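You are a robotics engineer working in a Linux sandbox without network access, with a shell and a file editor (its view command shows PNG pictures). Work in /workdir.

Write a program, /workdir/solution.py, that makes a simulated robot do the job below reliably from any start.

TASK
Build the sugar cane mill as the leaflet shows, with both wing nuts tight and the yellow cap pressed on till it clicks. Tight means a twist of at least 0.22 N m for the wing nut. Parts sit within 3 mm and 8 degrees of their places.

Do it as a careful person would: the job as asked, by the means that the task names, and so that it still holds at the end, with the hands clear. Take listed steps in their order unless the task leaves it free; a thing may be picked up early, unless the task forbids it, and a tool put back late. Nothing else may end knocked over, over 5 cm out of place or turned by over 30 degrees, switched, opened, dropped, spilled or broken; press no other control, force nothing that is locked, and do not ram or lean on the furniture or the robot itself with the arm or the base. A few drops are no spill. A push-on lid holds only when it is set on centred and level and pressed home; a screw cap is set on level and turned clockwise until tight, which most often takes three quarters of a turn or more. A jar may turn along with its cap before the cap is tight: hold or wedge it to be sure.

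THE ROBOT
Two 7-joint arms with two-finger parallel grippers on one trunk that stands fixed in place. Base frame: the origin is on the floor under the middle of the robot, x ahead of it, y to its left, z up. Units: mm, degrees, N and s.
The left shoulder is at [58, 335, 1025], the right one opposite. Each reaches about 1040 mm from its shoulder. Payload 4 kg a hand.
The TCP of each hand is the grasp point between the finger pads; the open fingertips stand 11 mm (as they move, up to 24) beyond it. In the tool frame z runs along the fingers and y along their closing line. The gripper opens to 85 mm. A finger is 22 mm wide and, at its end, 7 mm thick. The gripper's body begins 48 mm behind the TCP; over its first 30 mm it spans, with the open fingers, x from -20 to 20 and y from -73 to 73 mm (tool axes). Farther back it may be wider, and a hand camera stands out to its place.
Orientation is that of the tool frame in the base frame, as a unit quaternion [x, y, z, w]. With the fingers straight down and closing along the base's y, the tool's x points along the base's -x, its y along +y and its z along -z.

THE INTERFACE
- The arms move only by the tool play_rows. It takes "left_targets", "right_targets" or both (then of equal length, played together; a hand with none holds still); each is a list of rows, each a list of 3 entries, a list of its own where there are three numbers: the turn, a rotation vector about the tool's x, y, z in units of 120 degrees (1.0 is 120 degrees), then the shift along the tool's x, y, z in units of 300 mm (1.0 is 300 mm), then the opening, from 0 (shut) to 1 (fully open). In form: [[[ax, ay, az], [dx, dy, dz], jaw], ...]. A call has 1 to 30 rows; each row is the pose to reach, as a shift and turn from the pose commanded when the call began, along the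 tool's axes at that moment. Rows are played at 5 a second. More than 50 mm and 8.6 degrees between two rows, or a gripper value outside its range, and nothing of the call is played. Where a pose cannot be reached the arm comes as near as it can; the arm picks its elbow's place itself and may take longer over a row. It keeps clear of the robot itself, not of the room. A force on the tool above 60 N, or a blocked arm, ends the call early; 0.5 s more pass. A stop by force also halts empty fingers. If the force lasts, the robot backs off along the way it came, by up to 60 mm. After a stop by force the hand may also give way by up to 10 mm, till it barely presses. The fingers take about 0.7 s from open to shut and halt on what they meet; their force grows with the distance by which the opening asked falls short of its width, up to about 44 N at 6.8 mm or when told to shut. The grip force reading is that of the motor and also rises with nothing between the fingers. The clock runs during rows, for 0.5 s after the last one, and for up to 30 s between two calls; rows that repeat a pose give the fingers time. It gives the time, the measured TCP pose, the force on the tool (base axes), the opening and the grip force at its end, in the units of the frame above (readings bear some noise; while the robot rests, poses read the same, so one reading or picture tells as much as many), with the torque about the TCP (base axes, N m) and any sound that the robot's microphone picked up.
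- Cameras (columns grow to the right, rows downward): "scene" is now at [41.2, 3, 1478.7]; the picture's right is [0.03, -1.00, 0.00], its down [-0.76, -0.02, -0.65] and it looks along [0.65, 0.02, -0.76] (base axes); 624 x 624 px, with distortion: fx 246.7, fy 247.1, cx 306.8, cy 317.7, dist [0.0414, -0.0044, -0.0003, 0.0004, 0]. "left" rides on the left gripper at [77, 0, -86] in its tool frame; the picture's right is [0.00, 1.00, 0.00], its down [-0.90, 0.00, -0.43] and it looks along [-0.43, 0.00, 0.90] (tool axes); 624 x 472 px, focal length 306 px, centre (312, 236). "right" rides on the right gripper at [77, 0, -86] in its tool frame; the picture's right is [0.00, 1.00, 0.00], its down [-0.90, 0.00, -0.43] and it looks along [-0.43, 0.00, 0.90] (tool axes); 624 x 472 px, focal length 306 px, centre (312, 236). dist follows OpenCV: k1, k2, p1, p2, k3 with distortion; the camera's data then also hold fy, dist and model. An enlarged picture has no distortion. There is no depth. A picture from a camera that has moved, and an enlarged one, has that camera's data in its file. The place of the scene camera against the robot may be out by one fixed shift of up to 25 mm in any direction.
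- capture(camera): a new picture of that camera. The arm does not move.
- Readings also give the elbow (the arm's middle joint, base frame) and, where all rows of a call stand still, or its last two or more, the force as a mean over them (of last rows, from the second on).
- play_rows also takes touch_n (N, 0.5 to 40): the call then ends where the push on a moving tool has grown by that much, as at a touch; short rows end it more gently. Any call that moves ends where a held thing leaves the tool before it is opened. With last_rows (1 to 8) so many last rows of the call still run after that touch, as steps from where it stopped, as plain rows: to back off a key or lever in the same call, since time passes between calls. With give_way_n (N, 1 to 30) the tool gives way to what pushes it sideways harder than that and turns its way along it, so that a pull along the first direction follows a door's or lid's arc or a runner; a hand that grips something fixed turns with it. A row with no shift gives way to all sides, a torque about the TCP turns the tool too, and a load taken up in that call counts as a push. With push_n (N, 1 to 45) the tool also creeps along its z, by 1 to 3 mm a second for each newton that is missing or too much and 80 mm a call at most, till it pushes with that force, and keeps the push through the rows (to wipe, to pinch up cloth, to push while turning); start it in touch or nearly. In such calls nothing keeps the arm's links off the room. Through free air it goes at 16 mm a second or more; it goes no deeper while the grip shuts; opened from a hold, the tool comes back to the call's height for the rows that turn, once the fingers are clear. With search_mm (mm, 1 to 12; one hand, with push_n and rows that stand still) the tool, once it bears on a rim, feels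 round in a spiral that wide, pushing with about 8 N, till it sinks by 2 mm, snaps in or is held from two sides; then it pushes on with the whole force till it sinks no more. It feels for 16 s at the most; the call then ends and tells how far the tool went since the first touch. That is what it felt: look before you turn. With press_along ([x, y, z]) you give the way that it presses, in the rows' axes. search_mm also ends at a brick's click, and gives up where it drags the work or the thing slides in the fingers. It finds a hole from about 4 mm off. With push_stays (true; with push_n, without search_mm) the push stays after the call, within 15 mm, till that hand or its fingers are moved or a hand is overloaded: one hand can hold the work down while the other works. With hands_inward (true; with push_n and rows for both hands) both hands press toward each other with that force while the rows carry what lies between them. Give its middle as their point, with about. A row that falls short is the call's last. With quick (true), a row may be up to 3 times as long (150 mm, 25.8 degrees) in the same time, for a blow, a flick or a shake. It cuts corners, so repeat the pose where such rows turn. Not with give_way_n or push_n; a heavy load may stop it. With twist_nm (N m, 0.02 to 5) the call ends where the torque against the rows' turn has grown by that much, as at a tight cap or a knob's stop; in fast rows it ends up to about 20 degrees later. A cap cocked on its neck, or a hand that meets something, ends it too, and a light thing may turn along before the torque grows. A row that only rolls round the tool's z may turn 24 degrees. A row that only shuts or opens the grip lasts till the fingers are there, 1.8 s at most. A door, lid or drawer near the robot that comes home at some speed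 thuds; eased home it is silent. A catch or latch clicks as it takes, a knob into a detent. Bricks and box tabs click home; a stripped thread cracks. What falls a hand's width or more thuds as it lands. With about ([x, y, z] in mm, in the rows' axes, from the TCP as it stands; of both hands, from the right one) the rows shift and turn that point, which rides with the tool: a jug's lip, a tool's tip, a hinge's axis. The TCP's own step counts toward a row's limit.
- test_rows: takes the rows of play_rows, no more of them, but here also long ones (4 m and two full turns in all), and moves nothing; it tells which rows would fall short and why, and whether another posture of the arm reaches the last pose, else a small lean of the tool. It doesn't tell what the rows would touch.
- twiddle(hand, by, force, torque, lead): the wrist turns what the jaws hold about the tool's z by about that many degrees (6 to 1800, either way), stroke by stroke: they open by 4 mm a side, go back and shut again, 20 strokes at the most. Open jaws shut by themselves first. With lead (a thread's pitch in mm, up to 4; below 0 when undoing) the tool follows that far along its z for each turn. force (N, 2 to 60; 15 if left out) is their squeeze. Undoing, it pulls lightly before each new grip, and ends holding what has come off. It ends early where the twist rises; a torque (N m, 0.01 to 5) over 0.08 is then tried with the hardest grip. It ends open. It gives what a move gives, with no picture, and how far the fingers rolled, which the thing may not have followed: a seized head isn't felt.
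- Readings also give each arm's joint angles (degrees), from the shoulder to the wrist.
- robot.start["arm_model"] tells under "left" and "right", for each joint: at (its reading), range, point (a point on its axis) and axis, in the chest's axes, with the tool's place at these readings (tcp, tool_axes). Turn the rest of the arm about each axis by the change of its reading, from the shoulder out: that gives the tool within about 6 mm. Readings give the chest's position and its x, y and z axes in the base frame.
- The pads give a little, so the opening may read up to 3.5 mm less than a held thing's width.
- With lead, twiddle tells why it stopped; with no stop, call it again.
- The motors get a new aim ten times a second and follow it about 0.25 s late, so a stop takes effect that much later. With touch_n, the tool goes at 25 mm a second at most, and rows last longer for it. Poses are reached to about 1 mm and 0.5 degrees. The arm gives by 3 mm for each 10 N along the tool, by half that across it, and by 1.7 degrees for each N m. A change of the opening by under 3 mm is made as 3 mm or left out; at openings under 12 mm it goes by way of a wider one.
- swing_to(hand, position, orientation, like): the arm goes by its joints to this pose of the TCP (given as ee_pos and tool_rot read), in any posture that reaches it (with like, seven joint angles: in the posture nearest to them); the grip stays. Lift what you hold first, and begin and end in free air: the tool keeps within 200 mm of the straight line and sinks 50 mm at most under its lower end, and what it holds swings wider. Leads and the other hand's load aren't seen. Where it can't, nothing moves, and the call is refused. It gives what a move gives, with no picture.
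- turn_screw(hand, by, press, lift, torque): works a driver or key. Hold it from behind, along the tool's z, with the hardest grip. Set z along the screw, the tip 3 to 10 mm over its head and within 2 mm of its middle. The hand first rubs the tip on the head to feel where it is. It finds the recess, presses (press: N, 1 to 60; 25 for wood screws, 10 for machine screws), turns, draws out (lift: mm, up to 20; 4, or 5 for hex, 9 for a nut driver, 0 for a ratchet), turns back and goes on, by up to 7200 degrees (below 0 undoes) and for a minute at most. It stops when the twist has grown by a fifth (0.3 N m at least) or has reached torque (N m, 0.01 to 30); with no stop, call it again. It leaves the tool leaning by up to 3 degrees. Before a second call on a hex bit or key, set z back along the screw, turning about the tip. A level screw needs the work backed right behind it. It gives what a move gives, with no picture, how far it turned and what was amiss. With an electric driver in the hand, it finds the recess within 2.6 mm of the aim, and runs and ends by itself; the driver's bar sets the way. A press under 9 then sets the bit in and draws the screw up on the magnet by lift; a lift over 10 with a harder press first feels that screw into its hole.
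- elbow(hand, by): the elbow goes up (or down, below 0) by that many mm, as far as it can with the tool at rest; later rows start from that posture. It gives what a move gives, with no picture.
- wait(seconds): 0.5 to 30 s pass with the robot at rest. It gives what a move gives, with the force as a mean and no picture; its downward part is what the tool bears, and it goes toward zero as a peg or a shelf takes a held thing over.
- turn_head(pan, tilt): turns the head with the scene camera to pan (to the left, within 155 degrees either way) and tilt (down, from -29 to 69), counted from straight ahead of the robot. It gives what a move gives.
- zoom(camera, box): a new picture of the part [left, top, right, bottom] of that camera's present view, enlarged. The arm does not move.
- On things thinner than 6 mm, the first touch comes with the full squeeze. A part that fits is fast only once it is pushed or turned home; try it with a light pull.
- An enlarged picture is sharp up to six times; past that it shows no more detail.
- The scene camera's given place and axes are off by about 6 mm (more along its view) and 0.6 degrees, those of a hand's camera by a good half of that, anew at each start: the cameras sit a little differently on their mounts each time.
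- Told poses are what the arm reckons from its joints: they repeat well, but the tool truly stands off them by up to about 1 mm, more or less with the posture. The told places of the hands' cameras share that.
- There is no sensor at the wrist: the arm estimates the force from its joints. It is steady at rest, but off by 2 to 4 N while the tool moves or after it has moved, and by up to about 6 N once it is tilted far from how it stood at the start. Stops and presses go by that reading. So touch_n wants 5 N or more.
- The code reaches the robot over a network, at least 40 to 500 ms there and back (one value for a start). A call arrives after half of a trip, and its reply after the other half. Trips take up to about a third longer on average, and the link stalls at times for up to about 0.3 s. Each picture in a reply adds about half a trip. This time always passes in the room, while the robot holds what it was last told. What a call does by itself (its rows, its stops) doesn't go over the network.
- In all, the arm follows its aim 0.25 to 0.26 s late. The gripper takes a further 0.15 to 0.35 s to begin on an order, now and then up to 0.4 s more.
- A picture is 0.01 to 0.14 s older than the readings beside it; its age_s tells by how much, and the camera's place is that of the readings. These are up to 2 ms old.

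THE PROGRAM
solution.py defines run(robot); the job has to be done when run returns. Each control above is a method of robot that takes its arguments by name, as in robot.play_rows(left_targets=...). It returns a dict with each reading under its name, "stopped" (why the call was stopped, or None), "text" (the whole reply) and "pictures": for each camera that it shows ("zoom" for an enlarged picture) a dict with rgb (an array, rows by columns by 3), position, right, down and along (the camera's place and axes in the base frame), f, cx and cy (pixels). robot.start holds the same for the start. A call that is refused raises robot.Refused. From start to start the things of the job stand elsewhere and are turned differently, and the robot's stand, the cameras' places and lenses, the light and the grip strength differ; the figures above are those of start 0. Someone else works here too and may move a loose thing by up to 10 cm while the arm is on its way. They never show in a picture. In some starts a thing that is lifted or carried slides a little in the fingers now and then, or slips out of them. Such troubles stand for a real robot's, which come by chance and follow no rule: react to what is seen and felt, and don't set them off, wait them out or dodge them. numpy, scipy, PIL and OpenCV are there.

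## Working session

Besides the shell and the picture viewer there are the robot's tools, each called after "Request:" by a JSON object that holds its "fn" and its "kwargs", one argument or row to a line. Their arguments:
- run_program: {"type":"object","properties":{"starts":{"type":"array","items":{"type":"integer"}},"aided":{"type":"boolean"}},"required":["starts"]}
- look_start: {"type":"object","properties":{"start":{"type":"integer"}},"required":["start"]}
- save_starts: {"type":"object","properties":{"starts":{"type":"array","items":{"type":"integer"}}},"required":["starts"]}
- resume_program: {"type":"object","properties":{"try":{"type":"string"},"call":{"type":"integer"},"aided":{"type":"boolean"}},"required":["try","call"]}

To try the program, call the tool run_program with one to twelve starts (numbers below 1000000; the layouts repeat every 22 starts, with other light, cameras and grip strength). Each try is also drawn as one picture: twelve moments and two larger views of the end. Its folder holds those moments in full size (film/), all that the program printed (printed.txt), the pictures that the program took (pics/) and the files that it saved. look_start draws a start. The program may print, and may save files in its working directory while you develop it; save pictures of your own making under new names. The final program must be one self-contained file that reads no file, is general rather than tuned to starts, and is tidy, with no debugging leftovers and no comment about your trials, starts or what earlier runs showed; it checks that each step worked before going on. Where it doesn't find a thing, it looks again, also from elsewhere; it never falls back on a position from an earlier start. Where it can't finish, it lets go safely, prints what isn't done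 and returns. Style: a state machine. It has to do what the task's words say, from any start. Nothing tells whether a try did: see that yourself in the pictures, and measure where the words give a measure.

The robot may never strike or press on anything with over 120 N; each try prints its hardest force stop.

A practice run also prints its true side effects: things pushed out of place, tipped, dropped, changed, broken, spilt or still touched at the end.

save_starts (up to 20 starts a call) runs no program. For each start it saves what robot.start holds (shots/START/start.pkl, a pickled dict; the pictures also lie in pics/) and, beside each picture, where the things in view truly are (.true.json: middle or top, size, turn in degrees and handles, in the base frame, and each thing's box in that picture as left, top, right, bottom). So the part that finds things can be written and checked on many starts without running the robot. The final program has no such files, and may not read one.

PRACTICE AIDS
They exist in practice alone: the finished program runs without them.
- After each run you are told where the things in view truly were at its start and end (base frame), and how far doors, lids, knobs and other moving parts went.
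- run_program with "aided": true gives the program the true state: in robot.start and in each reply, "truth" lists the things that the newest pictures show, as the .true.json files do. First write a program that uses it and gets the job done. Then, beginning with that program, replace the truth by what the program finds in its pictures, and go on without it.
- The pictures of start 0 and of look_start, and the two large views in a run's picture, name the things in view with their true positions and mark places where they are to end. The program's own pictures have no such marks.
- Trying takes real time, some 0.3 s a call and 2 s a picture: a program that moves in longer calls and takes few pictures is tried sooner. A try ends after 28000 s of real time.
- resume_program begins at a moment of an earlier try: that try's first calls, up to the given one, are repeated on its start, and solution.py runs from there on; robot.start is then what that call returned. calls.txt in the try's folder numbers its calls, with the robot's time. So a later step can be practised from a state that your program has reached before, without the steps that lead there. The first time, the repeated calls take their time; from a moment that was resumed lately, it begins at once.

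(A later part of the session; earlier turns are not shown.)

View /workdir/runs/038_start74/film.png

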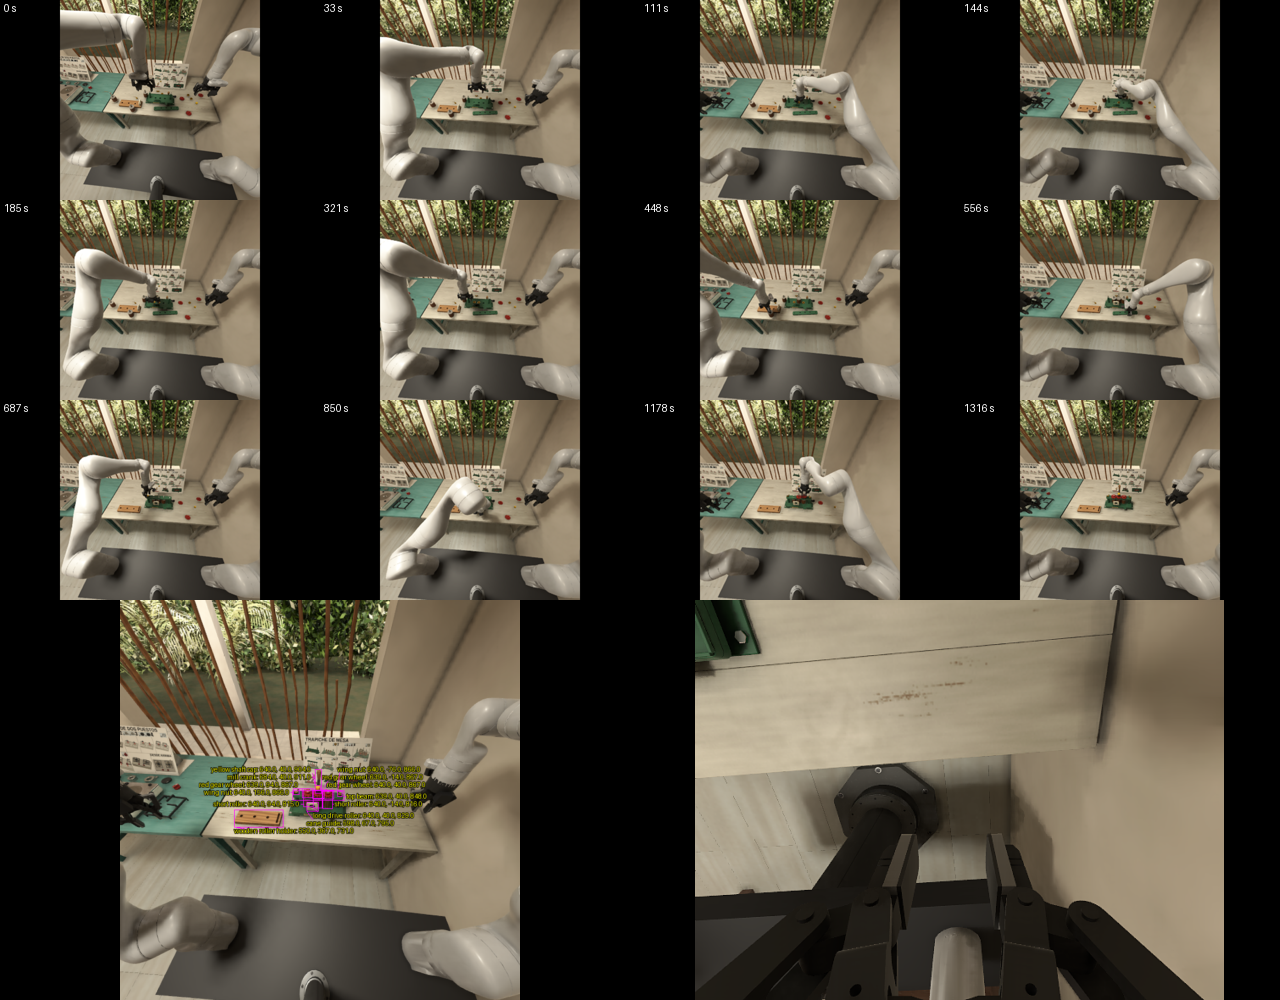

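```bash
cd /workdir && cat runs/038_start74/printed.txt; ls runs/038_start74/pics | grep png | tr '\n' ' ' | cut -c1-3000; echo; awk '{d=$2-p; p=$2; if(d>6.5) printf "%s:%s(%s,%.0f) ",$1,$2,$4,d}' runs/038_start74/calls.txt; cat src/e_motion.py
```

```text
Trying again: the left arm did not get there: stopped in row 25 (left hand): the force on the tool passed its limit at 78 N (the readings are from after the stop); the commanded pose is now the measured one.
Trying again: stopped in row 5 (left hand): the held thing left the tool; the commanded pose is now the measured one.
000_left.png 000_right.png 000_scene.png 001_zoom.png 005_zoom.png 009_zoom.png 011_scene.png 012_zoom.png 013_zoom.png 014_zoom.png 015_zoom.png 019_left.png 025_right.png 029_right.png 034_zoom.png 037_zoom.png 038_zoom.png 041_zoom.png 050_zoom.png 060_zoom.png 064_right.png 069_zoom.png 071_zoom.png 072_zoom.png 076_zoom.png 084_zoom.png 093_left.png 094_zoom.png 097_zoom.png 100_zoom.png 107_zoom.png 113_left.png 116_left.png 120_left.png 121_zoom.png 124_zoom.png 127_zoom.png 135_zoom.png 138_zoom.png 139_zoom.png 142_zoom.png 149_zoom.png 153_right.png 157_zoom.png 160_zoom.png 161_zoom.png 164_zoom.png 171_zoom.png 177_left.png 181_zoom.png 184_zoom.png 185_zoom.png 188_zoom.png 193_zoom.png 196_left.png 201_zoom.png 203_zoom.png 204_zoom.png 207_zoom.png 212_zoom.png 215_left.png 220_zoom.png 222_zoom.png 223_zoom.png 226_zoom.png 231_zoom.png 235_left.png 239_zoom.png 241_zoom.png 242_zoom.png 245_zoom.png 250_zoom.png 256_zoom.png 261_zoom.png 266_right.png 271_zoom.png 274_zoom.png 275_zoom.png 278_zoom.png 283_zoom.png 287_zoom.png 293_left.png 297_zoom.png 299_zoom.png 300_zoom.png 303_zoom.png 309_zoom.png 314_zoom.png 320_zoom.png 325_zoom.png 331_zoom.png 336_zoom.png 341_zoom.png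 347_zoom.png 353_zoom.png 359_zoom.png 364_zoom.png 370_zoom.png 378_zoom.png 381_left.png 385_zoom.png 387_zoom.png 399_right.png 403_zoom.png 405_zoom.png 406_zoom.png 409_zoom.png 414_zoom.png 421_zoom.png 427_zoom.png 433_zoom.png 438_zoom.png 443_zoom.png 449_zoom.png 454_zoom.png 459_zoom.png 466_zoom.png 471_zoom.png 476_zoom.png 485_zoom.png 489_right.png 493_zoom.png 495_zoom.png 496_zoom.png 499_zoom.png 505_zoom.png 508_right.png 512_zoom.png 514_zoom.png 515_zoom.png 516_zoom.png 519_zoom.png 527_zoom.png 531_right.png 535_zoom.png 537_zoom.png 538_zoom.png 539_zoom.png 542_zoom.png 548_zoom.png 552_right.png 556_zoom.png 559_zoom.png 560_zoom.png 563_zoom.png 569_zoom.png 572_right.png 576_zoom.png 578_zoom.png 579_zoom.png 582_zoom.png 596_zoom.png 

2:10.6(swing_to,10) 5:21.0(swing_to,8) 22:76.1(play_rows,31) 25:87.1(play_rows,7) 53:141.5(play_rows,7) 84:225.9(play_rows,31) 98:279.1(play_rows,31) 108:321.4(play_rows,31) 277:627.3(play_rows,7) 279:635.5(play_rows,7) 282:644.0(play_rows,7) 284:652.0(play_rows,7) 287:660.4(play_rows,7) 289:668.7(play_rows,7) 292:677.1(play_rows,7) 294:685.3(play_rows,7) 297:694.0(play_rows,7) 299:702.4(play_rows,7) 302:710.8(play_rows,7) 304:719.1(play_rows,7) 307:727.4(play_rows,7) 309:736.0(play_rows,7) 312:744.4(play_rows,7) 314:754.3(play_rows,8) 318:764.2(play_rows,7) 320:772.5(play_rows,7) 323:780.7(play_rows,7) 325:789.0(play_rows,7) 328:798.0(play_rows,7) 330:806.2(play_rows,7) 333:815.0(play_rows,7) 365:882.4(play_rows,8) 376:901.8(play_rows,8) 378:909.8(play_rows,7) 382:919.9(play_rows,7) 384:931.1(play_rows,10) 388:940.6(play_rows,7) 390:948.6(play_rows,7) 393:957.3(play_rows,7) 395:970.5(play_rows,11) 398:979.6(play_rows,7) 400:988.7(play_rows,8) 403:997.4(play_rows,7) 405:1005.7(play_rows,7) 408:1014.7(play_rows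,7) 410:1023.1(play_rows,7) 413:1032.0(play_rows,7) 415:1040.0(play_rows,7) 418:1048.7(play_rows,7) 420:1057.0(play_rows,7) 424:1066.6(play_rows,7) 426:1074.9(play_rows,7) 429:1083.3(play_rows,7) 431:1091.3(play_rows,7) 434:1099.8(play_rows,7) 450:1134.9(play_rows,7) 512:1243.3(play_rows,7) 

# ------------------------------------------------------------------ arms and cameras

UPPER_ARM, FOREARM, WRIST_TO_TCP = 420.8, 314.3, 309.5
ELBOW_DRIFT = np.array([-0.16, -0.07, 0, -0.03, 0.22, -0.06, -0.18])  # how the arm swings its elbow as each joint turns


class Trouble(Exception):
    """A step did not work."""


class Dropped(Trouble):
    """The held part has left the fingers."""


def eased(a, b, step):
    """Rows from pose a to pose b that speed up to `step` mm a row and slow down again."""
    distance, angle = apart(a, b)
    length = max(distance, 6.0 * angle)
    for count in itertools.count(1):
        strides = np.minimum(step, 9.0 * np.minimum(np.arange(count) + 1, count - np.arange(count)))
        if strides.sum() >= length:
            return [between(a, b, share) for share in np.cumsum(strides) / strides.sum()]


def zoom_box(view, points):
    """The box, in the picture's proportions, that holds these points."""
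    pixels = np.clip(view.project(points), 0, view.size)
    share = np.clip(np.max(np.ptp(pixels, axis=0) / view.size), 1 / 6, 1)
    low = np.clip((pixels.min(0) + pixels.max(0) - share * view.size) / 2, 0, (1 - share) * view.size)
    return [float(edge) for edge in np.r_[low, low + share * view.size].round(2)]


class Arm:
    """One arm with its gripper and camera.  `readings` is the newest reply, shared by both arms;
    `pose` is the tool's commanded pose, from which the next rows count; `sag` is how far below its told place it is;
    `shunned` are poses where things went wrong."""

    def __init__(self, robot, side, readings):
        self.robot, self.side, self.readings = robot, side, readings
        self.sign = 1 if side == "left" else -1
        self.shoulder = np.array(readings["chest position"]) + [60.0, 329.3 * self.sign, 0.0]
        self.frame = View(readings["pictures"][side])
        self.mount, self.sag, self.sounds, self.shunned = np.eye(4), 0.0, "", []
        self.pose, self.asked, self.parked = self.measured, FULL_OPENING, False

    def read(self, name):
        return np.array(self.readings[f"{self.side}_{name}"], float)

    @property
    def measured(self):
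        return pose(self.read("ee_pos") - self.sag * UP, Rotation.from_quat(self.read("tool_rot")).as_matrix())

    @property
    def opening(self):
        return float(self.read("grip_width"))

    @property
    def flipped(self):
        """Whether the wrist is bent the other way than planned, which leaves it little room to roll."""
        return self.read("joint angles")[5] < 0

    @property
    def clicked(self):
        """Whether a push fit has been heard to go home, and not to come off again."""
        return max(self.sounds.rfind("snap"), self.sounds.rfind("click")) > self.sounds.rfind("pop")

    def call(self, name, **arguments):
        try:
            reply = getattr(self.robot, name)(**arguments)
        except self.robot.Refused as refusal:
            raise Trouble(f"{name} was refused: {refusal}") from None
        self.readings.update(reply)
        self.sounds += str(reply.get("heard") or "")
        return reply

    def correct(self, error):
        """Allows for things having been seen that much too high."""
        self.sag += error
        self.pose = shift(z=-error) @ self.pose

    # Kinematics, with the elbow as high as it goes.

    def posture(self, tool):
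        """The seven joint angles for a tool pose, and the distance from shoulder to wrist."""
        x, y, z = tool[:3, 3] - WRIST_TO_TCP * tool[:3, 2] - self.shoulder
        span = math.hypot(x, y, z)
        bend = math.acos(min(1, max(-1, (span ** 2 - UPPER_ARM ** 2 - FOREARM ** 2) / (2 * UPPER_ARM * FOREARM))))
        lift = math.acos(z / span) - math.atan2(FOREARM * math.sin(bend), UPPER_ARM + FOREARM * math.cos(bend))
        pan, lift, bend = math.degrees(math.atan2(y, x)), math.degrees(lift), math.degrees(bend)
        m = (turn("z", pan) @ turn("y", lift + bend))[:3, :3].T @ tool[:3, :3]
        twist, flex, roll = np.degrees([math.atan2(m[1, 2], m[0, 2]), math.acos(min(1, max(-1, m[2, 2]))),
                                        math.atan2(-m[2, 1], m[2, 0])])
        return np.array([-self.sign * pan, lift, 0, bend, self.sign * twist, flex, self.sign * roll]), span

    def strain(self, tool):
        """How awkward a tool pose is: 0 when easy, infinite when out of reach."""
        joints, span = self.posture(tool)
        inward, lift, (twist, flex, roll) = joints[0], joints[1], np.abs(joints[4:])
        if not (275 < span < 729 and inward < 47 and lift > 10 and 9 < flex < 112 and twist < 110 and roll < 165):
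            return np.inf
        excesses = ((span - 675) / 28, (350 - span) / 50, (inward - 38) / 6, (20 - lift) / 7, (30 - flex) / 14, (flex - 95) / 12)
        mishaps = sum(math.dist(tool[:3, 3], bad[:3, 3]) < 70 and np.vdot(tool[:3, :3], bad[:3, :3]) > 2.7 for bad in self.shunned)
        return sum(max(excess, 0) ** 2 for excess in excesses) + (twist / 80) ** 2 + (roll / 125) ** 4 + 3.0 * mishaps

    def elbow_at(self, tool, swing):
        """Where the elbow is when it has swung down by that angle, about the line from shoulder to wrist."""
        pan, lift = self.posture(tool)[0][:2]
        highest = apply(turn("z", -self.sign * pan) @ turn("y", lift), UPPER_ARM * UP)
        axis = unit(apply(tool, -WRIST_TO_TCP * UP) - self.shoulder)
        return self.shoulder + Rotation.from_rotvec(np.radians(self.sign * swing) * axis).apply(highest)

    def elbow_swing(self):
        return min(range(-90, 91, 2), key=lambda swing: math.dist(self.elbow_at(self.pose, swing), self.read("elbow")))

    def elbow_strays(self, tool, swing, limit, relief):
        """Whether that swing is beyond the limit, or brings the elbow near the wall."""
        swung, upright = (relief.to_wall(self.elbow_at(tool, angle)) for angle in (swing, 0))
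        return abs(swing) > limit or swung < min(115, upright - 30)

    def heading(self, tool):
        """The tool's turn about the vertical, counted so that the wrist need not pass its stop."""
        outward = bearing(tool[:3, 3] - self.shoulder)
        return outward + wrap(yaw_of(tool @ turn("x", 180)) - outward)

    def blend(self, a, b, share):
        """A pose on the way from a to b, which leads round the shoulder and never nearer to it."""
        def polar(tool):
            x, y, z = tool[:3, 3] - self.shoulder
            return np.array([np.hypot(x, y), bearing((x, y)), z, self.heading(tool)])

        first, last = polar(a), polar(b)
        radius, pan, z, heading = first + share * (last - first)
        lean = between(turn("z", -first[3]) @ a, turn("z", -last[3]) @ b, share)
        return pose(self.shoulder + apply(turn("z", pan), [radius, 0, z]), (turn("z", heading) @ lean)[:3, :3])

    def blend_joints(self, a, b, share):
        """A pose on the way from a to b on which every joint turns evenly."""
        joints = (1 - share) * self.posture(a)[0] + share * self.posture(b)[0]
        pan, lift, _, bend, twist, flex, roll = joints * [-self.sign, 1, 1, 1, self.sign, 1, self.sign]
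        elbow = pose(self.shoulder) @ turn("z", pan) @ turn("y", lift) @ shift(z=UPPER_ARM)
        wrist = elbow @ turn("y", bend) @ shift(z=FOREARM)
        return wrist @ turn("z", twist) @ turn("y", flex) @ turn("z", roll + 180) @ shift(z=WRIST_TO_TCP)

    # Moves.

    def play(self, poses, opening=None, **options):
        """Plays these tool poses as rows.  Gives the last reply."""
        self.parked = False
        self.asked = self.asked if opening is None else float(np.clip(opening, 0, FULL_OPENING))
        for first in range(0, len(poses), 30):
            batch = poses[first:first + 30]
            twists = [to_twist(inv(self.pose) @ tool) for tool in batch]
            rows = [[(t[3:] / 120).tolist(), (t[:3] / 300).tolist(), self.asked / FULL_OPENING] for t in twists]
            reply = self.call("play_rows", **{f"{self.side}_targets": rows}, **options)
            self.pose = self.measured if reply["stopped"] else batch[-1]
            if "left the tool" in (reply["stopped"] or ""):
                raise Dropped(reply["stopped"])
            if reply["stopped"]:
                break
        return reply

    def run(self, poses, opening=None):
        """Plays rows through free air, where the measured pose is a noisy check on the commanded one."""
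        reply = self.play(poses, opening)
        distance, angle = apart(self.pose, self.measured)
        self.pose = between(self.pose, self.measured, 0.25 if distance < 2.0 and angle < 1.5 else 1.0)
        if reply["stopped"] or distance > 15:
            self.shunned += [poses[-1]] * 3
            raise Trouble(f"the {self.side} arm did not get there: {reply['stopped']}")

    def glide(self, *goals, opening=None, step=36.0):
        stops = (self.pose,) + goals
        self.run([row for a, b in zip(stops, stops[1:]) for row in eased(a, b, step)], opening)

    def follow(self, stops, relief, step, opening=None, before=(), after=()):
        """Goes along a chain of close stops, with these rows before and after; it pauses to raise the elbow before that strays."""
        while len(stops) > 1:
            drifts, swing = np.array([self.posture(stop)[0] @ ELBOW_DRIFT for stop in stops]), self.elbow_swing()
            last = next((k for k, drift in enumerate(drifts[:-2] - drifts[0])
                         if abs(drift) > 7 and self.elbow_strays(stops[k], swing + drift, 36, relief)), len(stops) - 1)
            self.run([*before] + paced(stops[:last + 1], step) + [*after] * (last == len(stops) - 1), opening)
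            self.raise_elbow(relief)
            stops, before = stops[last:], ()

    def rise(self, by):
        """Straight up, or as nearly so as the arm reaches."""
        for share in (1.0, 0.7, 0.4):
            if np.isfinite(self.strain(goal := shift(z=share * by) @ self.pose)):
                break
        self.glide(goal)

    def feel(self, goal, force, step=4.0):
        """Moves slowly until the push on the tool has grown by that force; tells whether it did."""
        start = self.pose
        distance, angle = apart(start, goal)
        count = int(max(distance / step, angle / 3)) + 1
        stopped = self.play([between(start, goal, (k + 1) / count) for k in range(count)], touch_n=force)["stopped"]
        if stopped and "on something" in stopped:
            self.shunned += [goal] * 3
            raise Trouble(f"the {self.side} arm is in the way: {stopped}")
        if stopped and "row's line" in stopped:
            way = (goal - start)[:3, 3]
            self.pose = between(start, goal, (self.measured - start)[:3, 3] @ way / max(way @ way, 1e-6))
        return bool(stopped)

    def press(self):
        """From a light touch, presses straight down with about 50 N; the arm gives twice as much along the tool as across it."""
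        way = unit(UP + self.pose[2, 2] * self.pose[:3, 2])
        self.play([pose(-4 * way) @ self.pose])
        self.feel(pose(-36 * way) @ self.pose, 40.0, step=1.3)

    def jaws(self, opening):
        self.play([self.pose], opening)

    def swing(self, tool):
        self.call("swing_to", hand=self.side, position=tool[:3, 3].tolist(), like=self.posture(tool)[0].tolist(),
                  orientation=Rotation.from_matrix(tool[:3, :3]).as_quat().tolist())
        self.pose = self.measured

    def raise_elbow(self, relief):
        """Brings the elbow back up, and so away from the wall and the other arm."""
        if self.elbow_strays(self.pose, self.elbow_swing(), 20, relief):
            self.call("elbow", hand=self.side, by=float(self.elbow_at(self.pose, 0)[2] - self.read("elbow")[2] + 30))
            self.pose = self.measured

    # The hand's camera.

    def bodies(self):
        """What this arm hides from other cameras."""
        tool, links = self.pose, Shape(1.0)
        joints = self.shoulder, self.read("elbow"), apply(tool, [0, 0, -WRIST_TO_TCP])
        for a, b in zip(joints, joints[1:]):
            links.block(np.vstack([end + corners(-55, 55, -55, 55, -55, 55) for end in (a, b)]))
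        return [(links, np.eye(4)), (WRIST, tool), (finger_shape(round(self.opening)), tool)]

    def look(self, points=None):
        """A picture of the whole view, or enlarged round these points.  Its `tool` is the hand's pose in it."""
        if points is None:
            picture = self.call("capture", camera=self.side)["pictures"][self.side]
        else:
            self.frame.pose = self.pose @ CAMERA_MOUNT @ self.mount
            picture = self.call("zoom", camera=self.side, box=zoom_box(self.frame, points))["pictures"]["zoom"]
        view = View(picture, self.mount)
        view.pose, view.tool = shift(z=-self.sag) @ view.pose, shift(z=-self.sag) @ view.told @ inv(CAMERA_MOUNT)
        view.blockers = [(finger_shape(round(self.opening)), view.tool), (PALM, view.tool)]
        return view

    def calibrate(self):
        """Finds from the finger pads how the camera sits on the hand."""
        for opening in (40.0, 55.0, 30.0):
            self.jaws(opening)
            half, tip = self.opening / 2 + 16, fingertip(self.opening)
            view = self.look(apply(self.pose, corners(-13, 13, -half, half, tip - 43, tip + 9)))
            view.pose, view.blockers = CAMERA_MOUNT, []
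            fit = locate([view], pad_shape(self.opening), np.eye(4), [8, 8, 10, 0.8, 0.8, 0.8], CAMERA_MOUNT)
            if fit.score > 0.72:
                self.mount = inv(fit.pose @ CAMERA_MOUNT) @ CAMERA_MOUNT
                return
        raise Trouble(f"the {self.side} camera does not show its fingers clearly")


class Head:
    """The scene camera."""

    def __init__(self, arms, readings):
        self.arms, self.mount = arms, np.eye(4)
        self.frame = View(readings["pictures"]["scene"])

    def face(self, pan, tilt):
        self.arms[0].call("turn_head", pan=float(pan), tilt=float(tilt))
        self.frame = self.look()

    def look(self, points=None):
        if points is None:
            picture = self.arms[0].call("capture", camera="scene")["pictures"]["scene"]
        else:
            self.frame.pose = self.frame.told @ self.mount
            picture = self.arms[0].call("zoom", camera="scene", box=zoom_box(self.frame, points))["pictures"]["zoom"]
        view = View(picture, self.mount)
        view.blockers = [body for arm in self.arms for body in arm.bodies()]
        return view


# ------------------------------------------------------------------ free space

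BENCH, WALL = rectangle(-210, 480, -596, 596), -592.0
ROOM = (corners(-800, 700, -900, WALL, 0, 3000), corners(440, 700, -900, 1100, 0, 3000),
        corners(-210, 440, 620, 1100, 0, 60), corners(130, 440, 700, 1100, 0, 280))


class Relief:
    """How high things stand at each spot round the mill."""

    CORNER, EXTENT = np.array([-800.0, -900.0]), np.array([1500, 2000])

    def __init__(self, mill, bodies):
        self.back, self.maps = inv(mill), {}
        self.bodies = sorted([apply(self.back, body) for body in bodies] + list(ROOM), key=lambda p: p[:, 2].max())

    def heights(self, margin):
        """The size of a cell, and the map with everything widened by the margin."""
        if margin not in self.maps:
            cell = max(1.0, margin / 4)
            heights = np.full(np.int32(self.EXTENT[::-1] / cell), -DECK, np.float32)
            for points in self.bodies:
                outline = cv2.convexHull(np.int32(16 * (points[:, :2] - self.CORNER) / cell))
                cv2.fillConvexPoly(heights, outline, float(points[:, 2].max()), shift=4)
            size = 2 * int(margin / cell) + 1
            self.maps[margin] = cell, cv2.dilate(heights, cv2.getStructuringElement(cv2.MORPH_ELLIPSE, (size, size)))
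        return self.maps[margin]

    def to_wall(self, point):
        return apply(self.back, point)[1] - WALL

    def over_bench(self, tool):
        return abs(apply(self.back, tool[:3, 3])[0] - 20) < 170

    def rise(self, tool, skin, margin=18):
        """How far the skin, in the tool's frame, has to go up to be free; below 0 if it is free already."""
        cell, heights = self.heights(margin)
        points = apply(self.back @ tool, skin)
        column, row = np.clip(np.rint((points[:, :2] - self.CORNER) / cell).astype(int), 0, np.array(heights.shape[::-1]) - 1).T
        return float(np.max(heights[row, column] - points[:, 2]))

    def hand_rise(self, tool, opening, margin):
        """The same for a hand whose fingers come close to things; the arm's last link keeps its distance."""
        return max(self.rise(tool, hand_skin(opening), margin), self.rise(tool, LINK_SKIN))


def routes(arm, relief, skin, start, goal, margin=18):
    """The arm's ways up, over or round what stands between, and to above the goal; each is a list of close stops."""
    way = (goal - start)[:3, 3] * [1, 1, 0]
    swing = max(abs(arm.heading(goal) - arm.heading(start)), apart(start, goal)[1])
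    shares = np.linspace(0, 1, int(max(np.linalg.norm(way) / (0.6 * margin), swing / 4)) + 2)
    bulges = (0, 0.2, -0.2, 0.4, -0.4) if np.linalg.norm(way) > 100 else (0,)
    for blend, bulge in [(arm.blend, bulge) for bulge in bulges] + [(arm.blend_joints, 0)]:
        tools = [pose(bulge * np.sin(np.pi * share) * np.cross(UP, way)) @ blend(start, goal, share) for share in shares[1:-1]]
        tools = [start] + tools + [goal]
        rises = np.array([max(relief.rise(tool, skin, margin) + 0.9 * margin, 0) for tool in tools])
        for i, j in itertools.combinations(range(len(shares)), 2):
            rises[i:j + 1] = np.maximum(rises[i:j + 1], np.linspace(rises[i], rises[j], j - i + 1))
        stops = [shift(z=rise) @ tool for tool, rise in zip(tools, rises)]
        reached = [np.isfinite(arm.strain(tool)) for tool in stops]
        if rises[0] < 5 and reached[-1]:
            reached = reached[reached.index(True):] if np.isinf(arm.strain(start)) else reached[1:]
        if rises.max() < 400 and all(reached) and (not bulge or all(relief.over_bench(tool) for tool in stops)):
            yield stops


def route(arm, relief, skin, start, goal):
    """The plainest way, or None if there is none."""
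    return next(routes(arm, relief, skin, start, goal), None)


def effort(arm, stops):
    """A way is better the lower, the shorter and the less awkward it is."""
    length = sum(math.dist(a[:3, 3], b[:3, 3]) for a, b in zip(stops, stops[1:]))
    return np.mean([stop[2, 3] + 6 * min(arm.strain(stop), 20) for stop in stops]) + 0.2 * length


def paced(stops, step):
    """Rows along a chain of close stops, which speed up and slow down at its ends."""
    gaps = [max(distance, 6.0 * angle, 1e-6) for distance, angle in map(apart, stops, stops[1:])]
    marks = np.r_[0, np.cumsum(gaps)]
    rows = []
    for row in eased(np.eye(4), shift(marks[-1]), step):
        k = min(np.searchsorted(marks, row[0, 3], "right"), len(gaps)) - 1
        rows.append(between(stops[k], stops[k + 1], (row[0, 3] - marks[k]) / gaps[k]))
    return rows
```

```bash
cd /workdir && cat src/h_scout.py src/i_load.py
```

```text
# ------------------------------------------------------------------ finding things

class Scout:
    """Moves the arms through free air, and looks for the mill and its parts."""

    def __init__(self, robot):
        self.readings = dict(robot.start)
        self.arms = [Arm(robot, side, self.readings) for side in ("left", "right")]
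        self.head = Head(self.arms, self.readings)
        self.bench, self.homes = None, {}

    def make_room(self, arm):
        for other in self.arms:
            if other is not arm and not other.parked:
                self.park(other)

    def park(self, arm):
        self.travel(arm, self.homes[arm])
        arm.parked = True

    def loosen(self, arm):
        """A hand that has ended near a limit of its arm is tipped and drawn back, until it has the play to rise."""
        relief, skin = self.bench.relief(), hand_skin(round(arm.opening))
        inward = unit((arm.shoulder - arm.pose[:3, 3]) * [1, 1, 0])
        for _ in range(3):
            if np.isinf(arm.strain(shift(z=90) @ arm.pose)):
                tools = (pose(back * inward + rise * UP) @ arm.pose @ turn("x", roll) @ turn("y", tilt)
                         for roll, tilt, back, rise in itertools.product((0, 8, -8), (0, 8, -8), (0, 20), (0, 20)))
                arm.glide(min(tools, key=lambda tool: arm.strain(tool) + 100 * max(relief.rise(tool, skin, 6), 0)))

    def travel(self, arm, goal, opening=None):
        """Takes an empty hand to a pose; a flipped wrist is first swung back, high over the bench."""
        if arm.flipped:
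            pan = np.clip(bearing(self.bench.mill[:3, 3] - arm.shoulder), -35, 35)
            aloft = hand_pose(arm.shoulder + apply(turn("z", pan), [430, 0, 30]), pan)
            self.cross(arm, aloft)
            arm.swing(aloft)
        self.cross(arm, goal, opening)

    def cross(self, arm, goal, opening=None):
        """Takes an empty hand up, across and down."""
        skin = hand_skin(round(max(arm.opening, opening or 0)))
        for relief in (self.bench.relief(roaming=roaming) for roaming in (105, 30, 0)):
            if stops := route(arm, relief, skin, arm.pose, goal):
                arm.run(eased(arm.pose, stops[0], 36))
                arm.raise_elbow(relief)
                return arm.follow(stops, relief, 40, opening, after=eased(stops[-1], goal, 36))
        raise Trouble(f"the {arm.side} arm has no free way")

    def overlook(self, target, distance, slant=0, side=0, arms=None):
        """Takes a hand to where its camera sees a spot from `slant` degrees off the vertical and `side` degrees round."""
        relief, choices = self.bench.relief(roaming=30), []
        ways = itertools.product(arms or self.arms, range(-90, 91, 30), range(-10, 61, 10), (0, 40, 90, 150))
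        for arm, heading, tilt, farther in ways:
            tool = hand_pose((0, 0, 0), yaw_of(self.bench.mill) + heading, tilt)
            camera = tool @ CAMERA_MOUNT
            sight = camera[:3, :3] @ unit(np.array([0, -0.27, 1]))
            tool = pose(target - (distance + farther) * sight - camera[:3, 3]) @ tool
            cost = ((np.degrees(np.arccos(-sight[2])) - slant) / 15) ** 2 + ((heading - side) / 40) ** 2
            cost += arm.strain(tool) + 0.5 * arm.parked + farther / 60
            if np.isfinite(cost) and relief.rise(tool, hand_skin(85)) < -15:
                choices.append((cost, arm, tool))
        for _, arm, tool in sorted(choices, key=lambda choice: choice[0])[:6]:
            if route(arm, relief, hand_skin(85), arm.pose, tool):
                with contextlib.suppress(Trouble):
                    self.make_room(arm)
                    self.travel(arm, tool, FULL_OPENING)
                    return arm
        return None

    def view_of(self, *where, **how):
        arm = self.overlook(*where, **how)
        return arm and arm.look()

    def sweeping(self, target, distance):
        """Takes one hand to straight above a spot, then to either side of that; gives the arm at each stop."""
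        if arm := self.overlook(target, distance):
            yield arm
            above, relief = arm.pose, self.bench.relief(roaming=30)
            base = 0.4 * np.linalg.norm(apply(above, CAMERA_MOUNT[:3, 3]) - target)
            for way in (above[:3, 1], -above[:3, 1]):
                for tool in (pose(share * base * way + rise * UP) @ above for share in (1, 0.6) for rise in (0, 40, 90)):
                    if np.isfinite(arm.strain(tool)) and relief.rise(tool, hand_skin(85)) < -15:
                        with contextlib.suppress(Trouble):
                            self.travel(arm, tool)
                            yield arm
                        break

    def pose_on(self, point, opening, ways):
        """The arm and tool pose for fingertips on a point, and the first of these level `ways` that they can go from there."""
        relief, skin, choices = self.bench.relief(), hand_skin(opening), []
        asides = [0 * UP, *at_height(circle(5, 4 * any(map(np.any, ways))), 0)]
        for heading, tilt, roll in itertools.product(ALL_ROUND, (0, 5, 10, 20, 30, 45, -15, -30), (0, 20, -20)):
            tool = hand_pose((0, 0, 0), heading, tilt, roll)
            tips = apply(tool, skin)
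            tool = pose(point - np.average(tips, 0, np.exp(3 * (tips[:, 2].min() - tips[:, 2])))) @ tool
            for aside in itertools.islice((aside for aside in asides if relief.rise(pose(aside) @ tool, skin, 3) < 4), 1):
                cost = (tilt / 5) ** 2 + (roll / 3) ** 2 + aside @ aside
                choices += [(cost + arm.strain(tool) + arm.strain(shift(z=HOVER) @ tool) + arm.parked
                             + apart(arm.pose, tool)[1] / 90, arm, pose(aside) @ tool) for arm in self.arms]
        choices = sorted((choice for choice in choices if np.isfinite(choice[0])), key=lambda choice: choice[0])
        for way, (_, arm, tool) in itertools.product(ways, choices[:40]):
            tools = (pose(share * way) @ tool for share in np.linspace(1, 0, 12))
            if all(relief.rise(there, skin, 3) < 4 and np.isfinite(arm.strain(there)) for there in tools):
                return arm, tool, way
        raise Trouble("no hand reaches the spot that is to be touched")

    def poke(self, point, opening=0, ways=(0 * UP,)):
        """Sets a hand's fingertips lightly on a point, from above.  Gives what `pose_on` chose."""
        arm, tool, way = self.pose_on(point, opening, ways)
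        self.make_room(arm)
        self.travel(arm, shift(z=12) @ tool, opening)
        if not arm.feel(shift(z=-12) @ tool, 8.0):
            raise Trouble("the fingertips met nothing")
        return arm, tool, way

    def spot_base(self):
        """The rough pose of the green base in the scene camera's picture."""
        for pan, tilt in ((None, None), (0, 50), (40, 45), (-40, 45), (80, 45), (-80, 45)):
            if pan is not None:
                self.head.face(pan, tilt)
            view = self.head.frame
            ground = view.ground(view.pixels, USUAL_DECK - DECK)
            near = np.abs(np.hypot(ground[..., 0], ground[..., 1]) - 700) < 300
            maps = {colour: values * near for colour, values in colour_maps(view, near & (ground[..., 0] > 100)).items()}
            guesses = [guess for pixel, _ in blobs(view, maps["green"], USUAL_DECK, 4000)[:4]
                       for guess in match(view, maps, BASE, np.eye(4), pixel, USUAL_DECK, 90)]
            score, place = max(guesses, key=lambda guess: guess[0], default=(0.0, None))
            if score > 0.45:
                facing = abs(wrap(yaw_of(place) - bearing(place[:3, 3]))) < 90
                return place if facing else slide(view, maps, BASE, spun(BASE, place, 180), 30)[1]
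        raise Trouble("the mill's base is not in sight")

    def fit_base(self, view, reach, angles, spread):
        maps = self.bench.maps(view, [])
        guesses = [slide(view, maps, BASE, spun(BASE, self.bench.mill, angle), reach) for angle in angles]
        guesses.sort(key=lambda guess: -guess[0])
        return max((locate([view], BASE.shape, place, spread) for _, place in guesses[:4]), key=lambda fit: fit.score)

    def close_up(self):
        """An enlarged picture of the base from the head, and the base's pose in it, which is noted; None if it is unclear."""
        view = self.head.look(apply(self.bench.mill, corners(-130, 130, -200, 200, -DECK, 100)))
        fit = self.fit_base(view, 70, range(-45, 46, 3), [8, 8, 8, 0.6, 0.6, 2.5])
        if fit.score < 0.56:
            return None
        self.bench.mill = pose([*fit.pose[:2, 3], USUAL_DECK]) @ turn("z", yaw_of(fit.pose))
        return view, fit.pose

    def home_for(self, arm):
        """A tool pose that is out of the way of the other arm and of the scene camera."""
        relief, wanted = self.bench.relief(roaming=30), 45 * arm.sign + yaw_of(self.bench.mill)
        for off in sorted(range(-90, 91, 10), key=abs):
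            tool = hand_pose(arm.shoulder + apply(turn("z", wanted + off), [400, 0, -20]), wanted + off)
            if all(relief.rise(shift(*xy) @ tool, hand_skin(85)) < -30 for xy in circle(45, 8)):
                return tool
        raise Trouble(f"the {arm.side} arm has no room to stand by")

    def stand_by(self):
        """Swings the arms home, and finds how their cameras sit."""
        for arm in self.arms:
            self.homes[arm] = self.home_for(arm)
            arm.swing(self.homes[arm])
            arm.calibrate()
            arm.parked = True

    def halves(self):
        return [self.head.look(apply(self.bench.mill, corners(-200, 300, y - 295, y + 295, -DECK, -DECK))) for y in (-295, 295)]

    def measure_base(self):
        """Looks at the base with each hand: the first one finds its pose, the second how much higher it sees things."""
        bench, first = self.bench, None
        for arm in sorted(self.arms, key=lambda arm: np.linalg.norm(arm.shoulder - bench.mill[:3, 3])):
            for side in (0, 40, -40):
                view, reach = self.view_of(bench.mill[:3, 3], 340, side=side, arms=[arm]), 10 if first else 55
                if view and (fit := self.fit_base(view, reach, range(-8, 9, 2), [8, 8, 5, 0.3, 0.3, 2])).score > 0.6:
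                    if first:
                        arm.correct(fit.pose[2, 3] - bench.mill[2, 3])
                    else:
                        first, bench.mill = view, pose(fit.pose[:3, 3]) @ turn("z", yaw_of(fit.pose))
                    break
        if not first:
            raise Trouble("the hands' cameras do not show the base clearly")
        return first

    def survey(self):
        """Finds the base, the leaflet and the parts, and the scene camera's true place."""
        bench = self.bench = Bench(self.spot_base())
        behind = Shape(1.0)
        behind.block(corners(150, 480, -420, 420, 0, 240))
        bench.fixtures = [(behind, bench.mill)]
        self.close_up()
        self.stand_by()
        for pan, tilt in ((0, 50), (10, 44), (-10, 56), (0, 62)):
            self.head.face(bearing(bench.mill[:3, 3]) + pan, tilt)
            if sighting := self.close_up():
                break
        else:
            raise Trouble("the scene camera does not show the base clearly")
        far, rough = sighting
        back = self.head.look(apply(bench.mill, corners(170, 400, -380, 380, -DECK, 230)))
        views = self.halves()
        near = self.measure_base()
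        seen = locate([far], BASE.shape, pose(rough[:3, 3], bench.mill[:3, :3]), [10, 10, 10, 0.5, 0.5, 0.5]).pose
        self.head.mount = inv(far.told) @ bench.mill @ inv(seen) @ far.told
        for view in views + [back]:
            view.pose = view.told @ self.head.mount
        fits = [locate([back], LEAFLET.shape, bench.mill @ shift(x, y, -DECK), [45, 45, 1, 0.2, 0.2, 20])
                for x in (205, 265) for y in range(-240, 241, 80)]
        leaflet = max(fits, key=lambda fit: fit.score)
        if leaflet.score > 0.65:
            bench.fixtures = [(LEAFLET.shape, leaflet.pose)]
        for view in views + [near]:
            bench.scan(view)
        bench.lost.clear()

    def examine(self, thing):
        """Looks closely, from three places, at a thing that has fallen.  Gives what it turns out to be; None if unclear."""
        bench, radius, views = self.bench, thing.kind.radius, []
        for arm in self.sweeping(thing.middle, 140 + 1.5 * radius):
            if not views:
                bench.review(arm.look())
            views.append(arm.look(thing.middle + at_height(circle(radius + 65, 8), 0)))
        bench.forget(thing)
        if found := views and bench.trace(views, bench.alike(thing.kind), thing):
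            bench.lost.remove(thing)
            found.doubtful = False
        return found or None

    def take_in(self, views, kinds):
        """Looks for missing things in the newest picture, and for those of these kinds in the last three together."""
        self.bench.scan(views[-1])
        for kind in set(kinds) & set(self.bench.missing()) if len(views) > 1 else ():
            self.bench.trace(views[-3:], [kind])

    def look_for(self, lost):
        """Looks round the place where a thing was last seen."""
        bench, views = self.bench, []
        for arm in self.sweeping(np.r_[lost.middle[:2], bench.level + DECK], 280):
            views.append(arm.look())
            self.take_in(views, [lost.kind])
            if lost.kind not in bench.missing():
                return
        if views:
            bench.sweep(views, lost)

    def tour(self):
        """Pictures of the whole bench, one after the other: from the head, then from all over."""
        self.make_room(None)
        yield from self.halves()
        spots = ((0, 0), (120, 0), (100, 300), (0, 400), (-130, 150), (-130, -150), (0, -400), (100, -300))
        for slant, side in ((10, 0), (35, 0), (30, 70), (30, -70)):
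            yield from filter(None, (self.view_of(apply(self.bench.mill, [*spot, -DECK]), 380, slant, side) for spot in spots))

    def search(self, kinds):
        """Looks all round until none of these kinds is missing any more."""
        views, tour = [], self.tour()
        while set(kinds) & set(self.bench.missing()) and (view := next(tour, None)):
            views = views[-2:] + [view]
            self.take_in(views, kinds)


# ------------------------------------------------------------------ a part in a hand

class Misheld(Trouble):
    """The part cannot be mounted as it sits in the fingers."""


class Load:
    """A part on its way.  `held` is its pose in the tool's frame, and `target` the pose that it is to get;
    `berth` is the tool's planned pose for that, and `socket` the seat's pose as the hand's camera sees it."""

    def __init__(self, bench, plan):
        self.bench, self.arm, self.thing, self.kind = bench, plan.arm, plan.thing, plan.thing.kind
        self.grip, self.origin, self.gripped, self.clarity = plan.pick.grip, plan.thing.pose, True, 0.72
        self.fallen = bench.astray(self.thing)
        self.held = plan.held if plan.pick.roll else inv(self.arm.measured) @ self.origin
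        self.seat = self.socket = self.berth = self.target = self.opening = None

    def bind(self, target, berth, seat, opening):
        """Sets where the part is to go, and how far the fingers open there."""
        self.target, self.berth, self.seat, self.opening = target, berth, seat, opening

    @property
    def aim(self):
        """The tool's pose that puts the part on its target."""
        return self.target @ inv(self.held)

    @property
    def height(self):
        """How far the part is above its target."""
        return (self.arm.measured @ self.held)[2, 3] - self.target[2, 3]

    @property
    def skin(self):
        return np.r_[hand_skin(round(self.grip.width)), apply(self.held, self.kind.skin)]

    def between_pads(self, tool):
        """A level frame at the middle of the grip, with y across the pads."""
        return pose(apply(tool, (fingertip(self.grip.width) - self.grip.depth) * UP)) @ turn("z", bearing(tool[:3, 1]) - 90)

    # Moves.

    def carry_to(self, tool, margin=18):
        """Takes the part to above that tool pose, that far clear of everything, and no higher than it must."""
        arm, relief = self.arm, self.bench.relief(self.thing)
        stops = min(routes(arm, relief, self.skin, arm.pose, tool, margin), key=lambda stops: effort(arm, stops), default=None)
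        if not stops:
            raise Trouble(f"the {self.kind.name} has no free way")
        arm.follow(stops, relief, 14 + margin, before=eased(arm.pose, stops[0], 27))

    def go_to(self, height):
        self.arm.glide(shift(z=height) @ self.aim, step=24)

    def lower(self, height, force=9.0):
        """Lowers the part to that height, or until it meets something; tells the height reached."""
        self.arm.feel(shift(z=height) @ self.aim, force)
        return self.height

    def stir(self, top, bottom):
        """Lowers the part between these heights in small circles, so that holes that are a little off find their studs."""
        if self.lower(top) < top + 3:
            ways = np.tile(circle(1.4, 8), (3, 1))
            self.arm.play([pose([*way, height]) @ self.aim for way, height in zip(ways, np.linspace(top, bottom, len(ways)))])
            self.go_to(bottom)

    def turn(self, angles, rises, **options):
        """Turns the part about its target's axis by these angles, one a row; tells whether that was stopped."""
        arm, axis, start = self.arm, self.target[:3, 3], self.arm.pose
        rows = [shift(z=rise) @ swivel(start, axis, angle) for angle, rise in zip(angles, rises)]
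        stopped = arm.play(rows, **options)["stopped"]
        self.thing.pose = arm.pose @ self.held
        return bool(stopped)

    def ground(self):
        """Lowers a part that is still gripped until it rests on something."""
        with contextlib.suppress(Trouble):
            if self.gripped:
                self.arm.feel(shift(z=self.bench.level - self.arm.pose[2, 3]) @ self.arm.pose, 7.0)

    def let_go(self, opening=None):
        self.gripped = False
        self.arm.jaws(opening or self.opening)

    # Measuring.  A picture tells depth badly, so heights that are known are not left to the fit.

    def measure(self, resting=False):
        """Finds how the part sits in the fingers.  Once it is lifted it may sink in them, and a long one may swing."""
        arm, kind, others = self.arm, self.kind, self.bench.bodies(self.thing)
        points = apply(arm.pose @ self.held, kind.hull.points)
        view, best = arm.look(np.r_[points + 8, points - 8]), Fit(None, 0.0, 0)
        sway = 4.0 * (kind.radius > 45 or self.fallen)
        usual = [3, 2, 2 * self.fallen, sway, sway, 5] if resting else [0, 0.5, 9, sway, 2 * sway, 3]
        for spread in (usual, [5, 1, 5, 3, 4, 6], [14, 2, 14, 9, 35, 15]):
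            fit = locate([view], kind.shape, view.tool @ self.held, spread, self.between_pads(view.tool), others)
            best = fit if fit.score > best.score + (0.08 if best.score > 0.55 else 0.03) else best
            if best.score > self.clarity:
                break
        if best.score < 0.55:
            raise Misheld(f"the {kind.name} is not clearly seen in the fingers")
        spin = 0
        if kind is GEAR:
            spin = max((0, 30, -30), key=lambda spin: refine([view], kind.shape, best.pose @ turn("z", spin),
                                                             np.full(6, 0.5), None, others).score)
        self.held = inv(view.tool) @ best.pose @ turn("z", spin)
        self.clarity = np.clip(best.score - 0.06, 0.66, 0.8)
        self.thing.pose = arm.pose @ self.held

    def stand_off(self):
        """A tool pose beside the seat from which the camera looks past the part at the seat."""
        arm, seat, skin = self.arm, self.seat, self.skin
        site, relief = self.bench.site(seat), self.bench.relief(self.thing)
        above = shift(z=seat.entry + 16) @ self.aim
        local = site.edges_from(apply(inv(self.bench.mill @ seat.pose) @ above, CAMERA_MOUNT[:3, 3]))[0]
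        points = apply(self.bench.mill @ seat.pose, local)
        weights = 1 / (1 + (np.hypot(local[:, 0], local[:, 1]) / (0.5 * seat.span)) ** 2)

        def worth(tool):
            arm.frame.pose = tool @ CAMERA_MOUNT
            hand = [(finger_shape(round(arm.opening)), tool), (PALM, tool), (self.kind.shape, tool @ self.held)]
            seen = arm.frame.shows(arm.frame.project(points)) & arm.frame.unhidden(points, hand)
            return (np.average(seen, weights=weights) - 0.02 * arm.strain(tool) - 0.002 * apart(tool, above)[0]
                    - 0.004 * max(relief.rise(tool, skin) + 16, 0))

        return max([above] + [shift(*xy) @ above for radius in (30, 50, 80) for xy in circle(radius, 8)], key=worth)

    def measure_seat(self):
        """Finds the seat as this hand's camera sees it; on a shaft, it is turned as the shaft's square is."""
        bench, seat = self.bench, self.seat
        site, place = bench.site(seat), bench.mill @ seat.pose
        view = self.arm.look(apply(place, np.r_[site.points, corners(-25, 25, -25, 25, -10, seat.entry + 5)]))
        square = yaw_of(inv(place) @ bench.part_at(seat.y, *ROLLERS).pose) if seat.keyed else 0
        swing = 45 if seat.keyed else 10 if seat.kind is CAP else 0.6 if seat.kind is BEAM else 0 if seat.step else 3
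        reach = 4.5 if seat.step else 9
        others = [thing.body for thing in bench.loose() if seat.step or thing.kind is not HOLDER]
        fit = locate([view], site, place, [reach, reach, 0, 0, 0, swing], None, others)
        self.socket = (fit.pose if fit.score > 0.48 and fit.count > 40 else place) @ turn("z", square)

    def measure_middle_gear(self):
        middle = self.bench.part_at(0, GEAR)
        view = self.arm.look(apply(middle.pose, 1.3 * GEAR.hull.points))
        fit = locate([view], GEAR.shape, middle.pose, [4, 4, 0, 0, 0, 15], None, self.bench.bodies(middle))
        if fit.score > 0.55:
            middle.pose = middle.pose @ turn("z", yaw_of(inv(middle.pose) @ fit.pose))

    def take_aim(self, offset=(0, 0)):
        """Sets the target in the socket, or that far off along and across the pads, turned so that the hand can follow."""
        arm, seat, relief = self.arm, self.seat, self.bench.relief(self.thing)
        period = 90 if seat.keyed else seat.period
        as_held = yaw_of(inv(self.socket) @ self.berth @ self.held)
        aside = pose(self.between_pads(self.berth)[:3, :2] @ offset)
        for spin in [round(as_held / period) * period] * (period >= 90) + [as_held] * (period < 90 or seat.kind in ROLLERS):
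            self.target = aside @ self.socket @ turn("z", spin)
            if (np.isfinite(arm.strain(self.aim) + arm.strain(shift(z=seat.entry + 8) @ self.aim))
                    and relief.hand_rise(self.aim, self.opening, 1) < 2.0):
                return
        raise Misheld(f"the {seat.kind.name} has shifted too far in the fingers")

    def observe(self, place, spin):
        """Fits the released part near that place, whose turn is known within `spin` degrees."""
        points, others = apply(place, self.kind.hull.points), self.bench.bodies(self.thing)
        view, best = self.arm.look(np.r_[points + 12, points - 12]), Fit(place, 0.0, 0)
        for spread in ([3, 3, 0, 0, 0, spin], [3, 3, 9, 4, 4, spin]):
            fit = locate([view], self.kind.shape, place, spread, None, others)
            best = fit if fit.score > best.score + 0.07 else best
        return best
```

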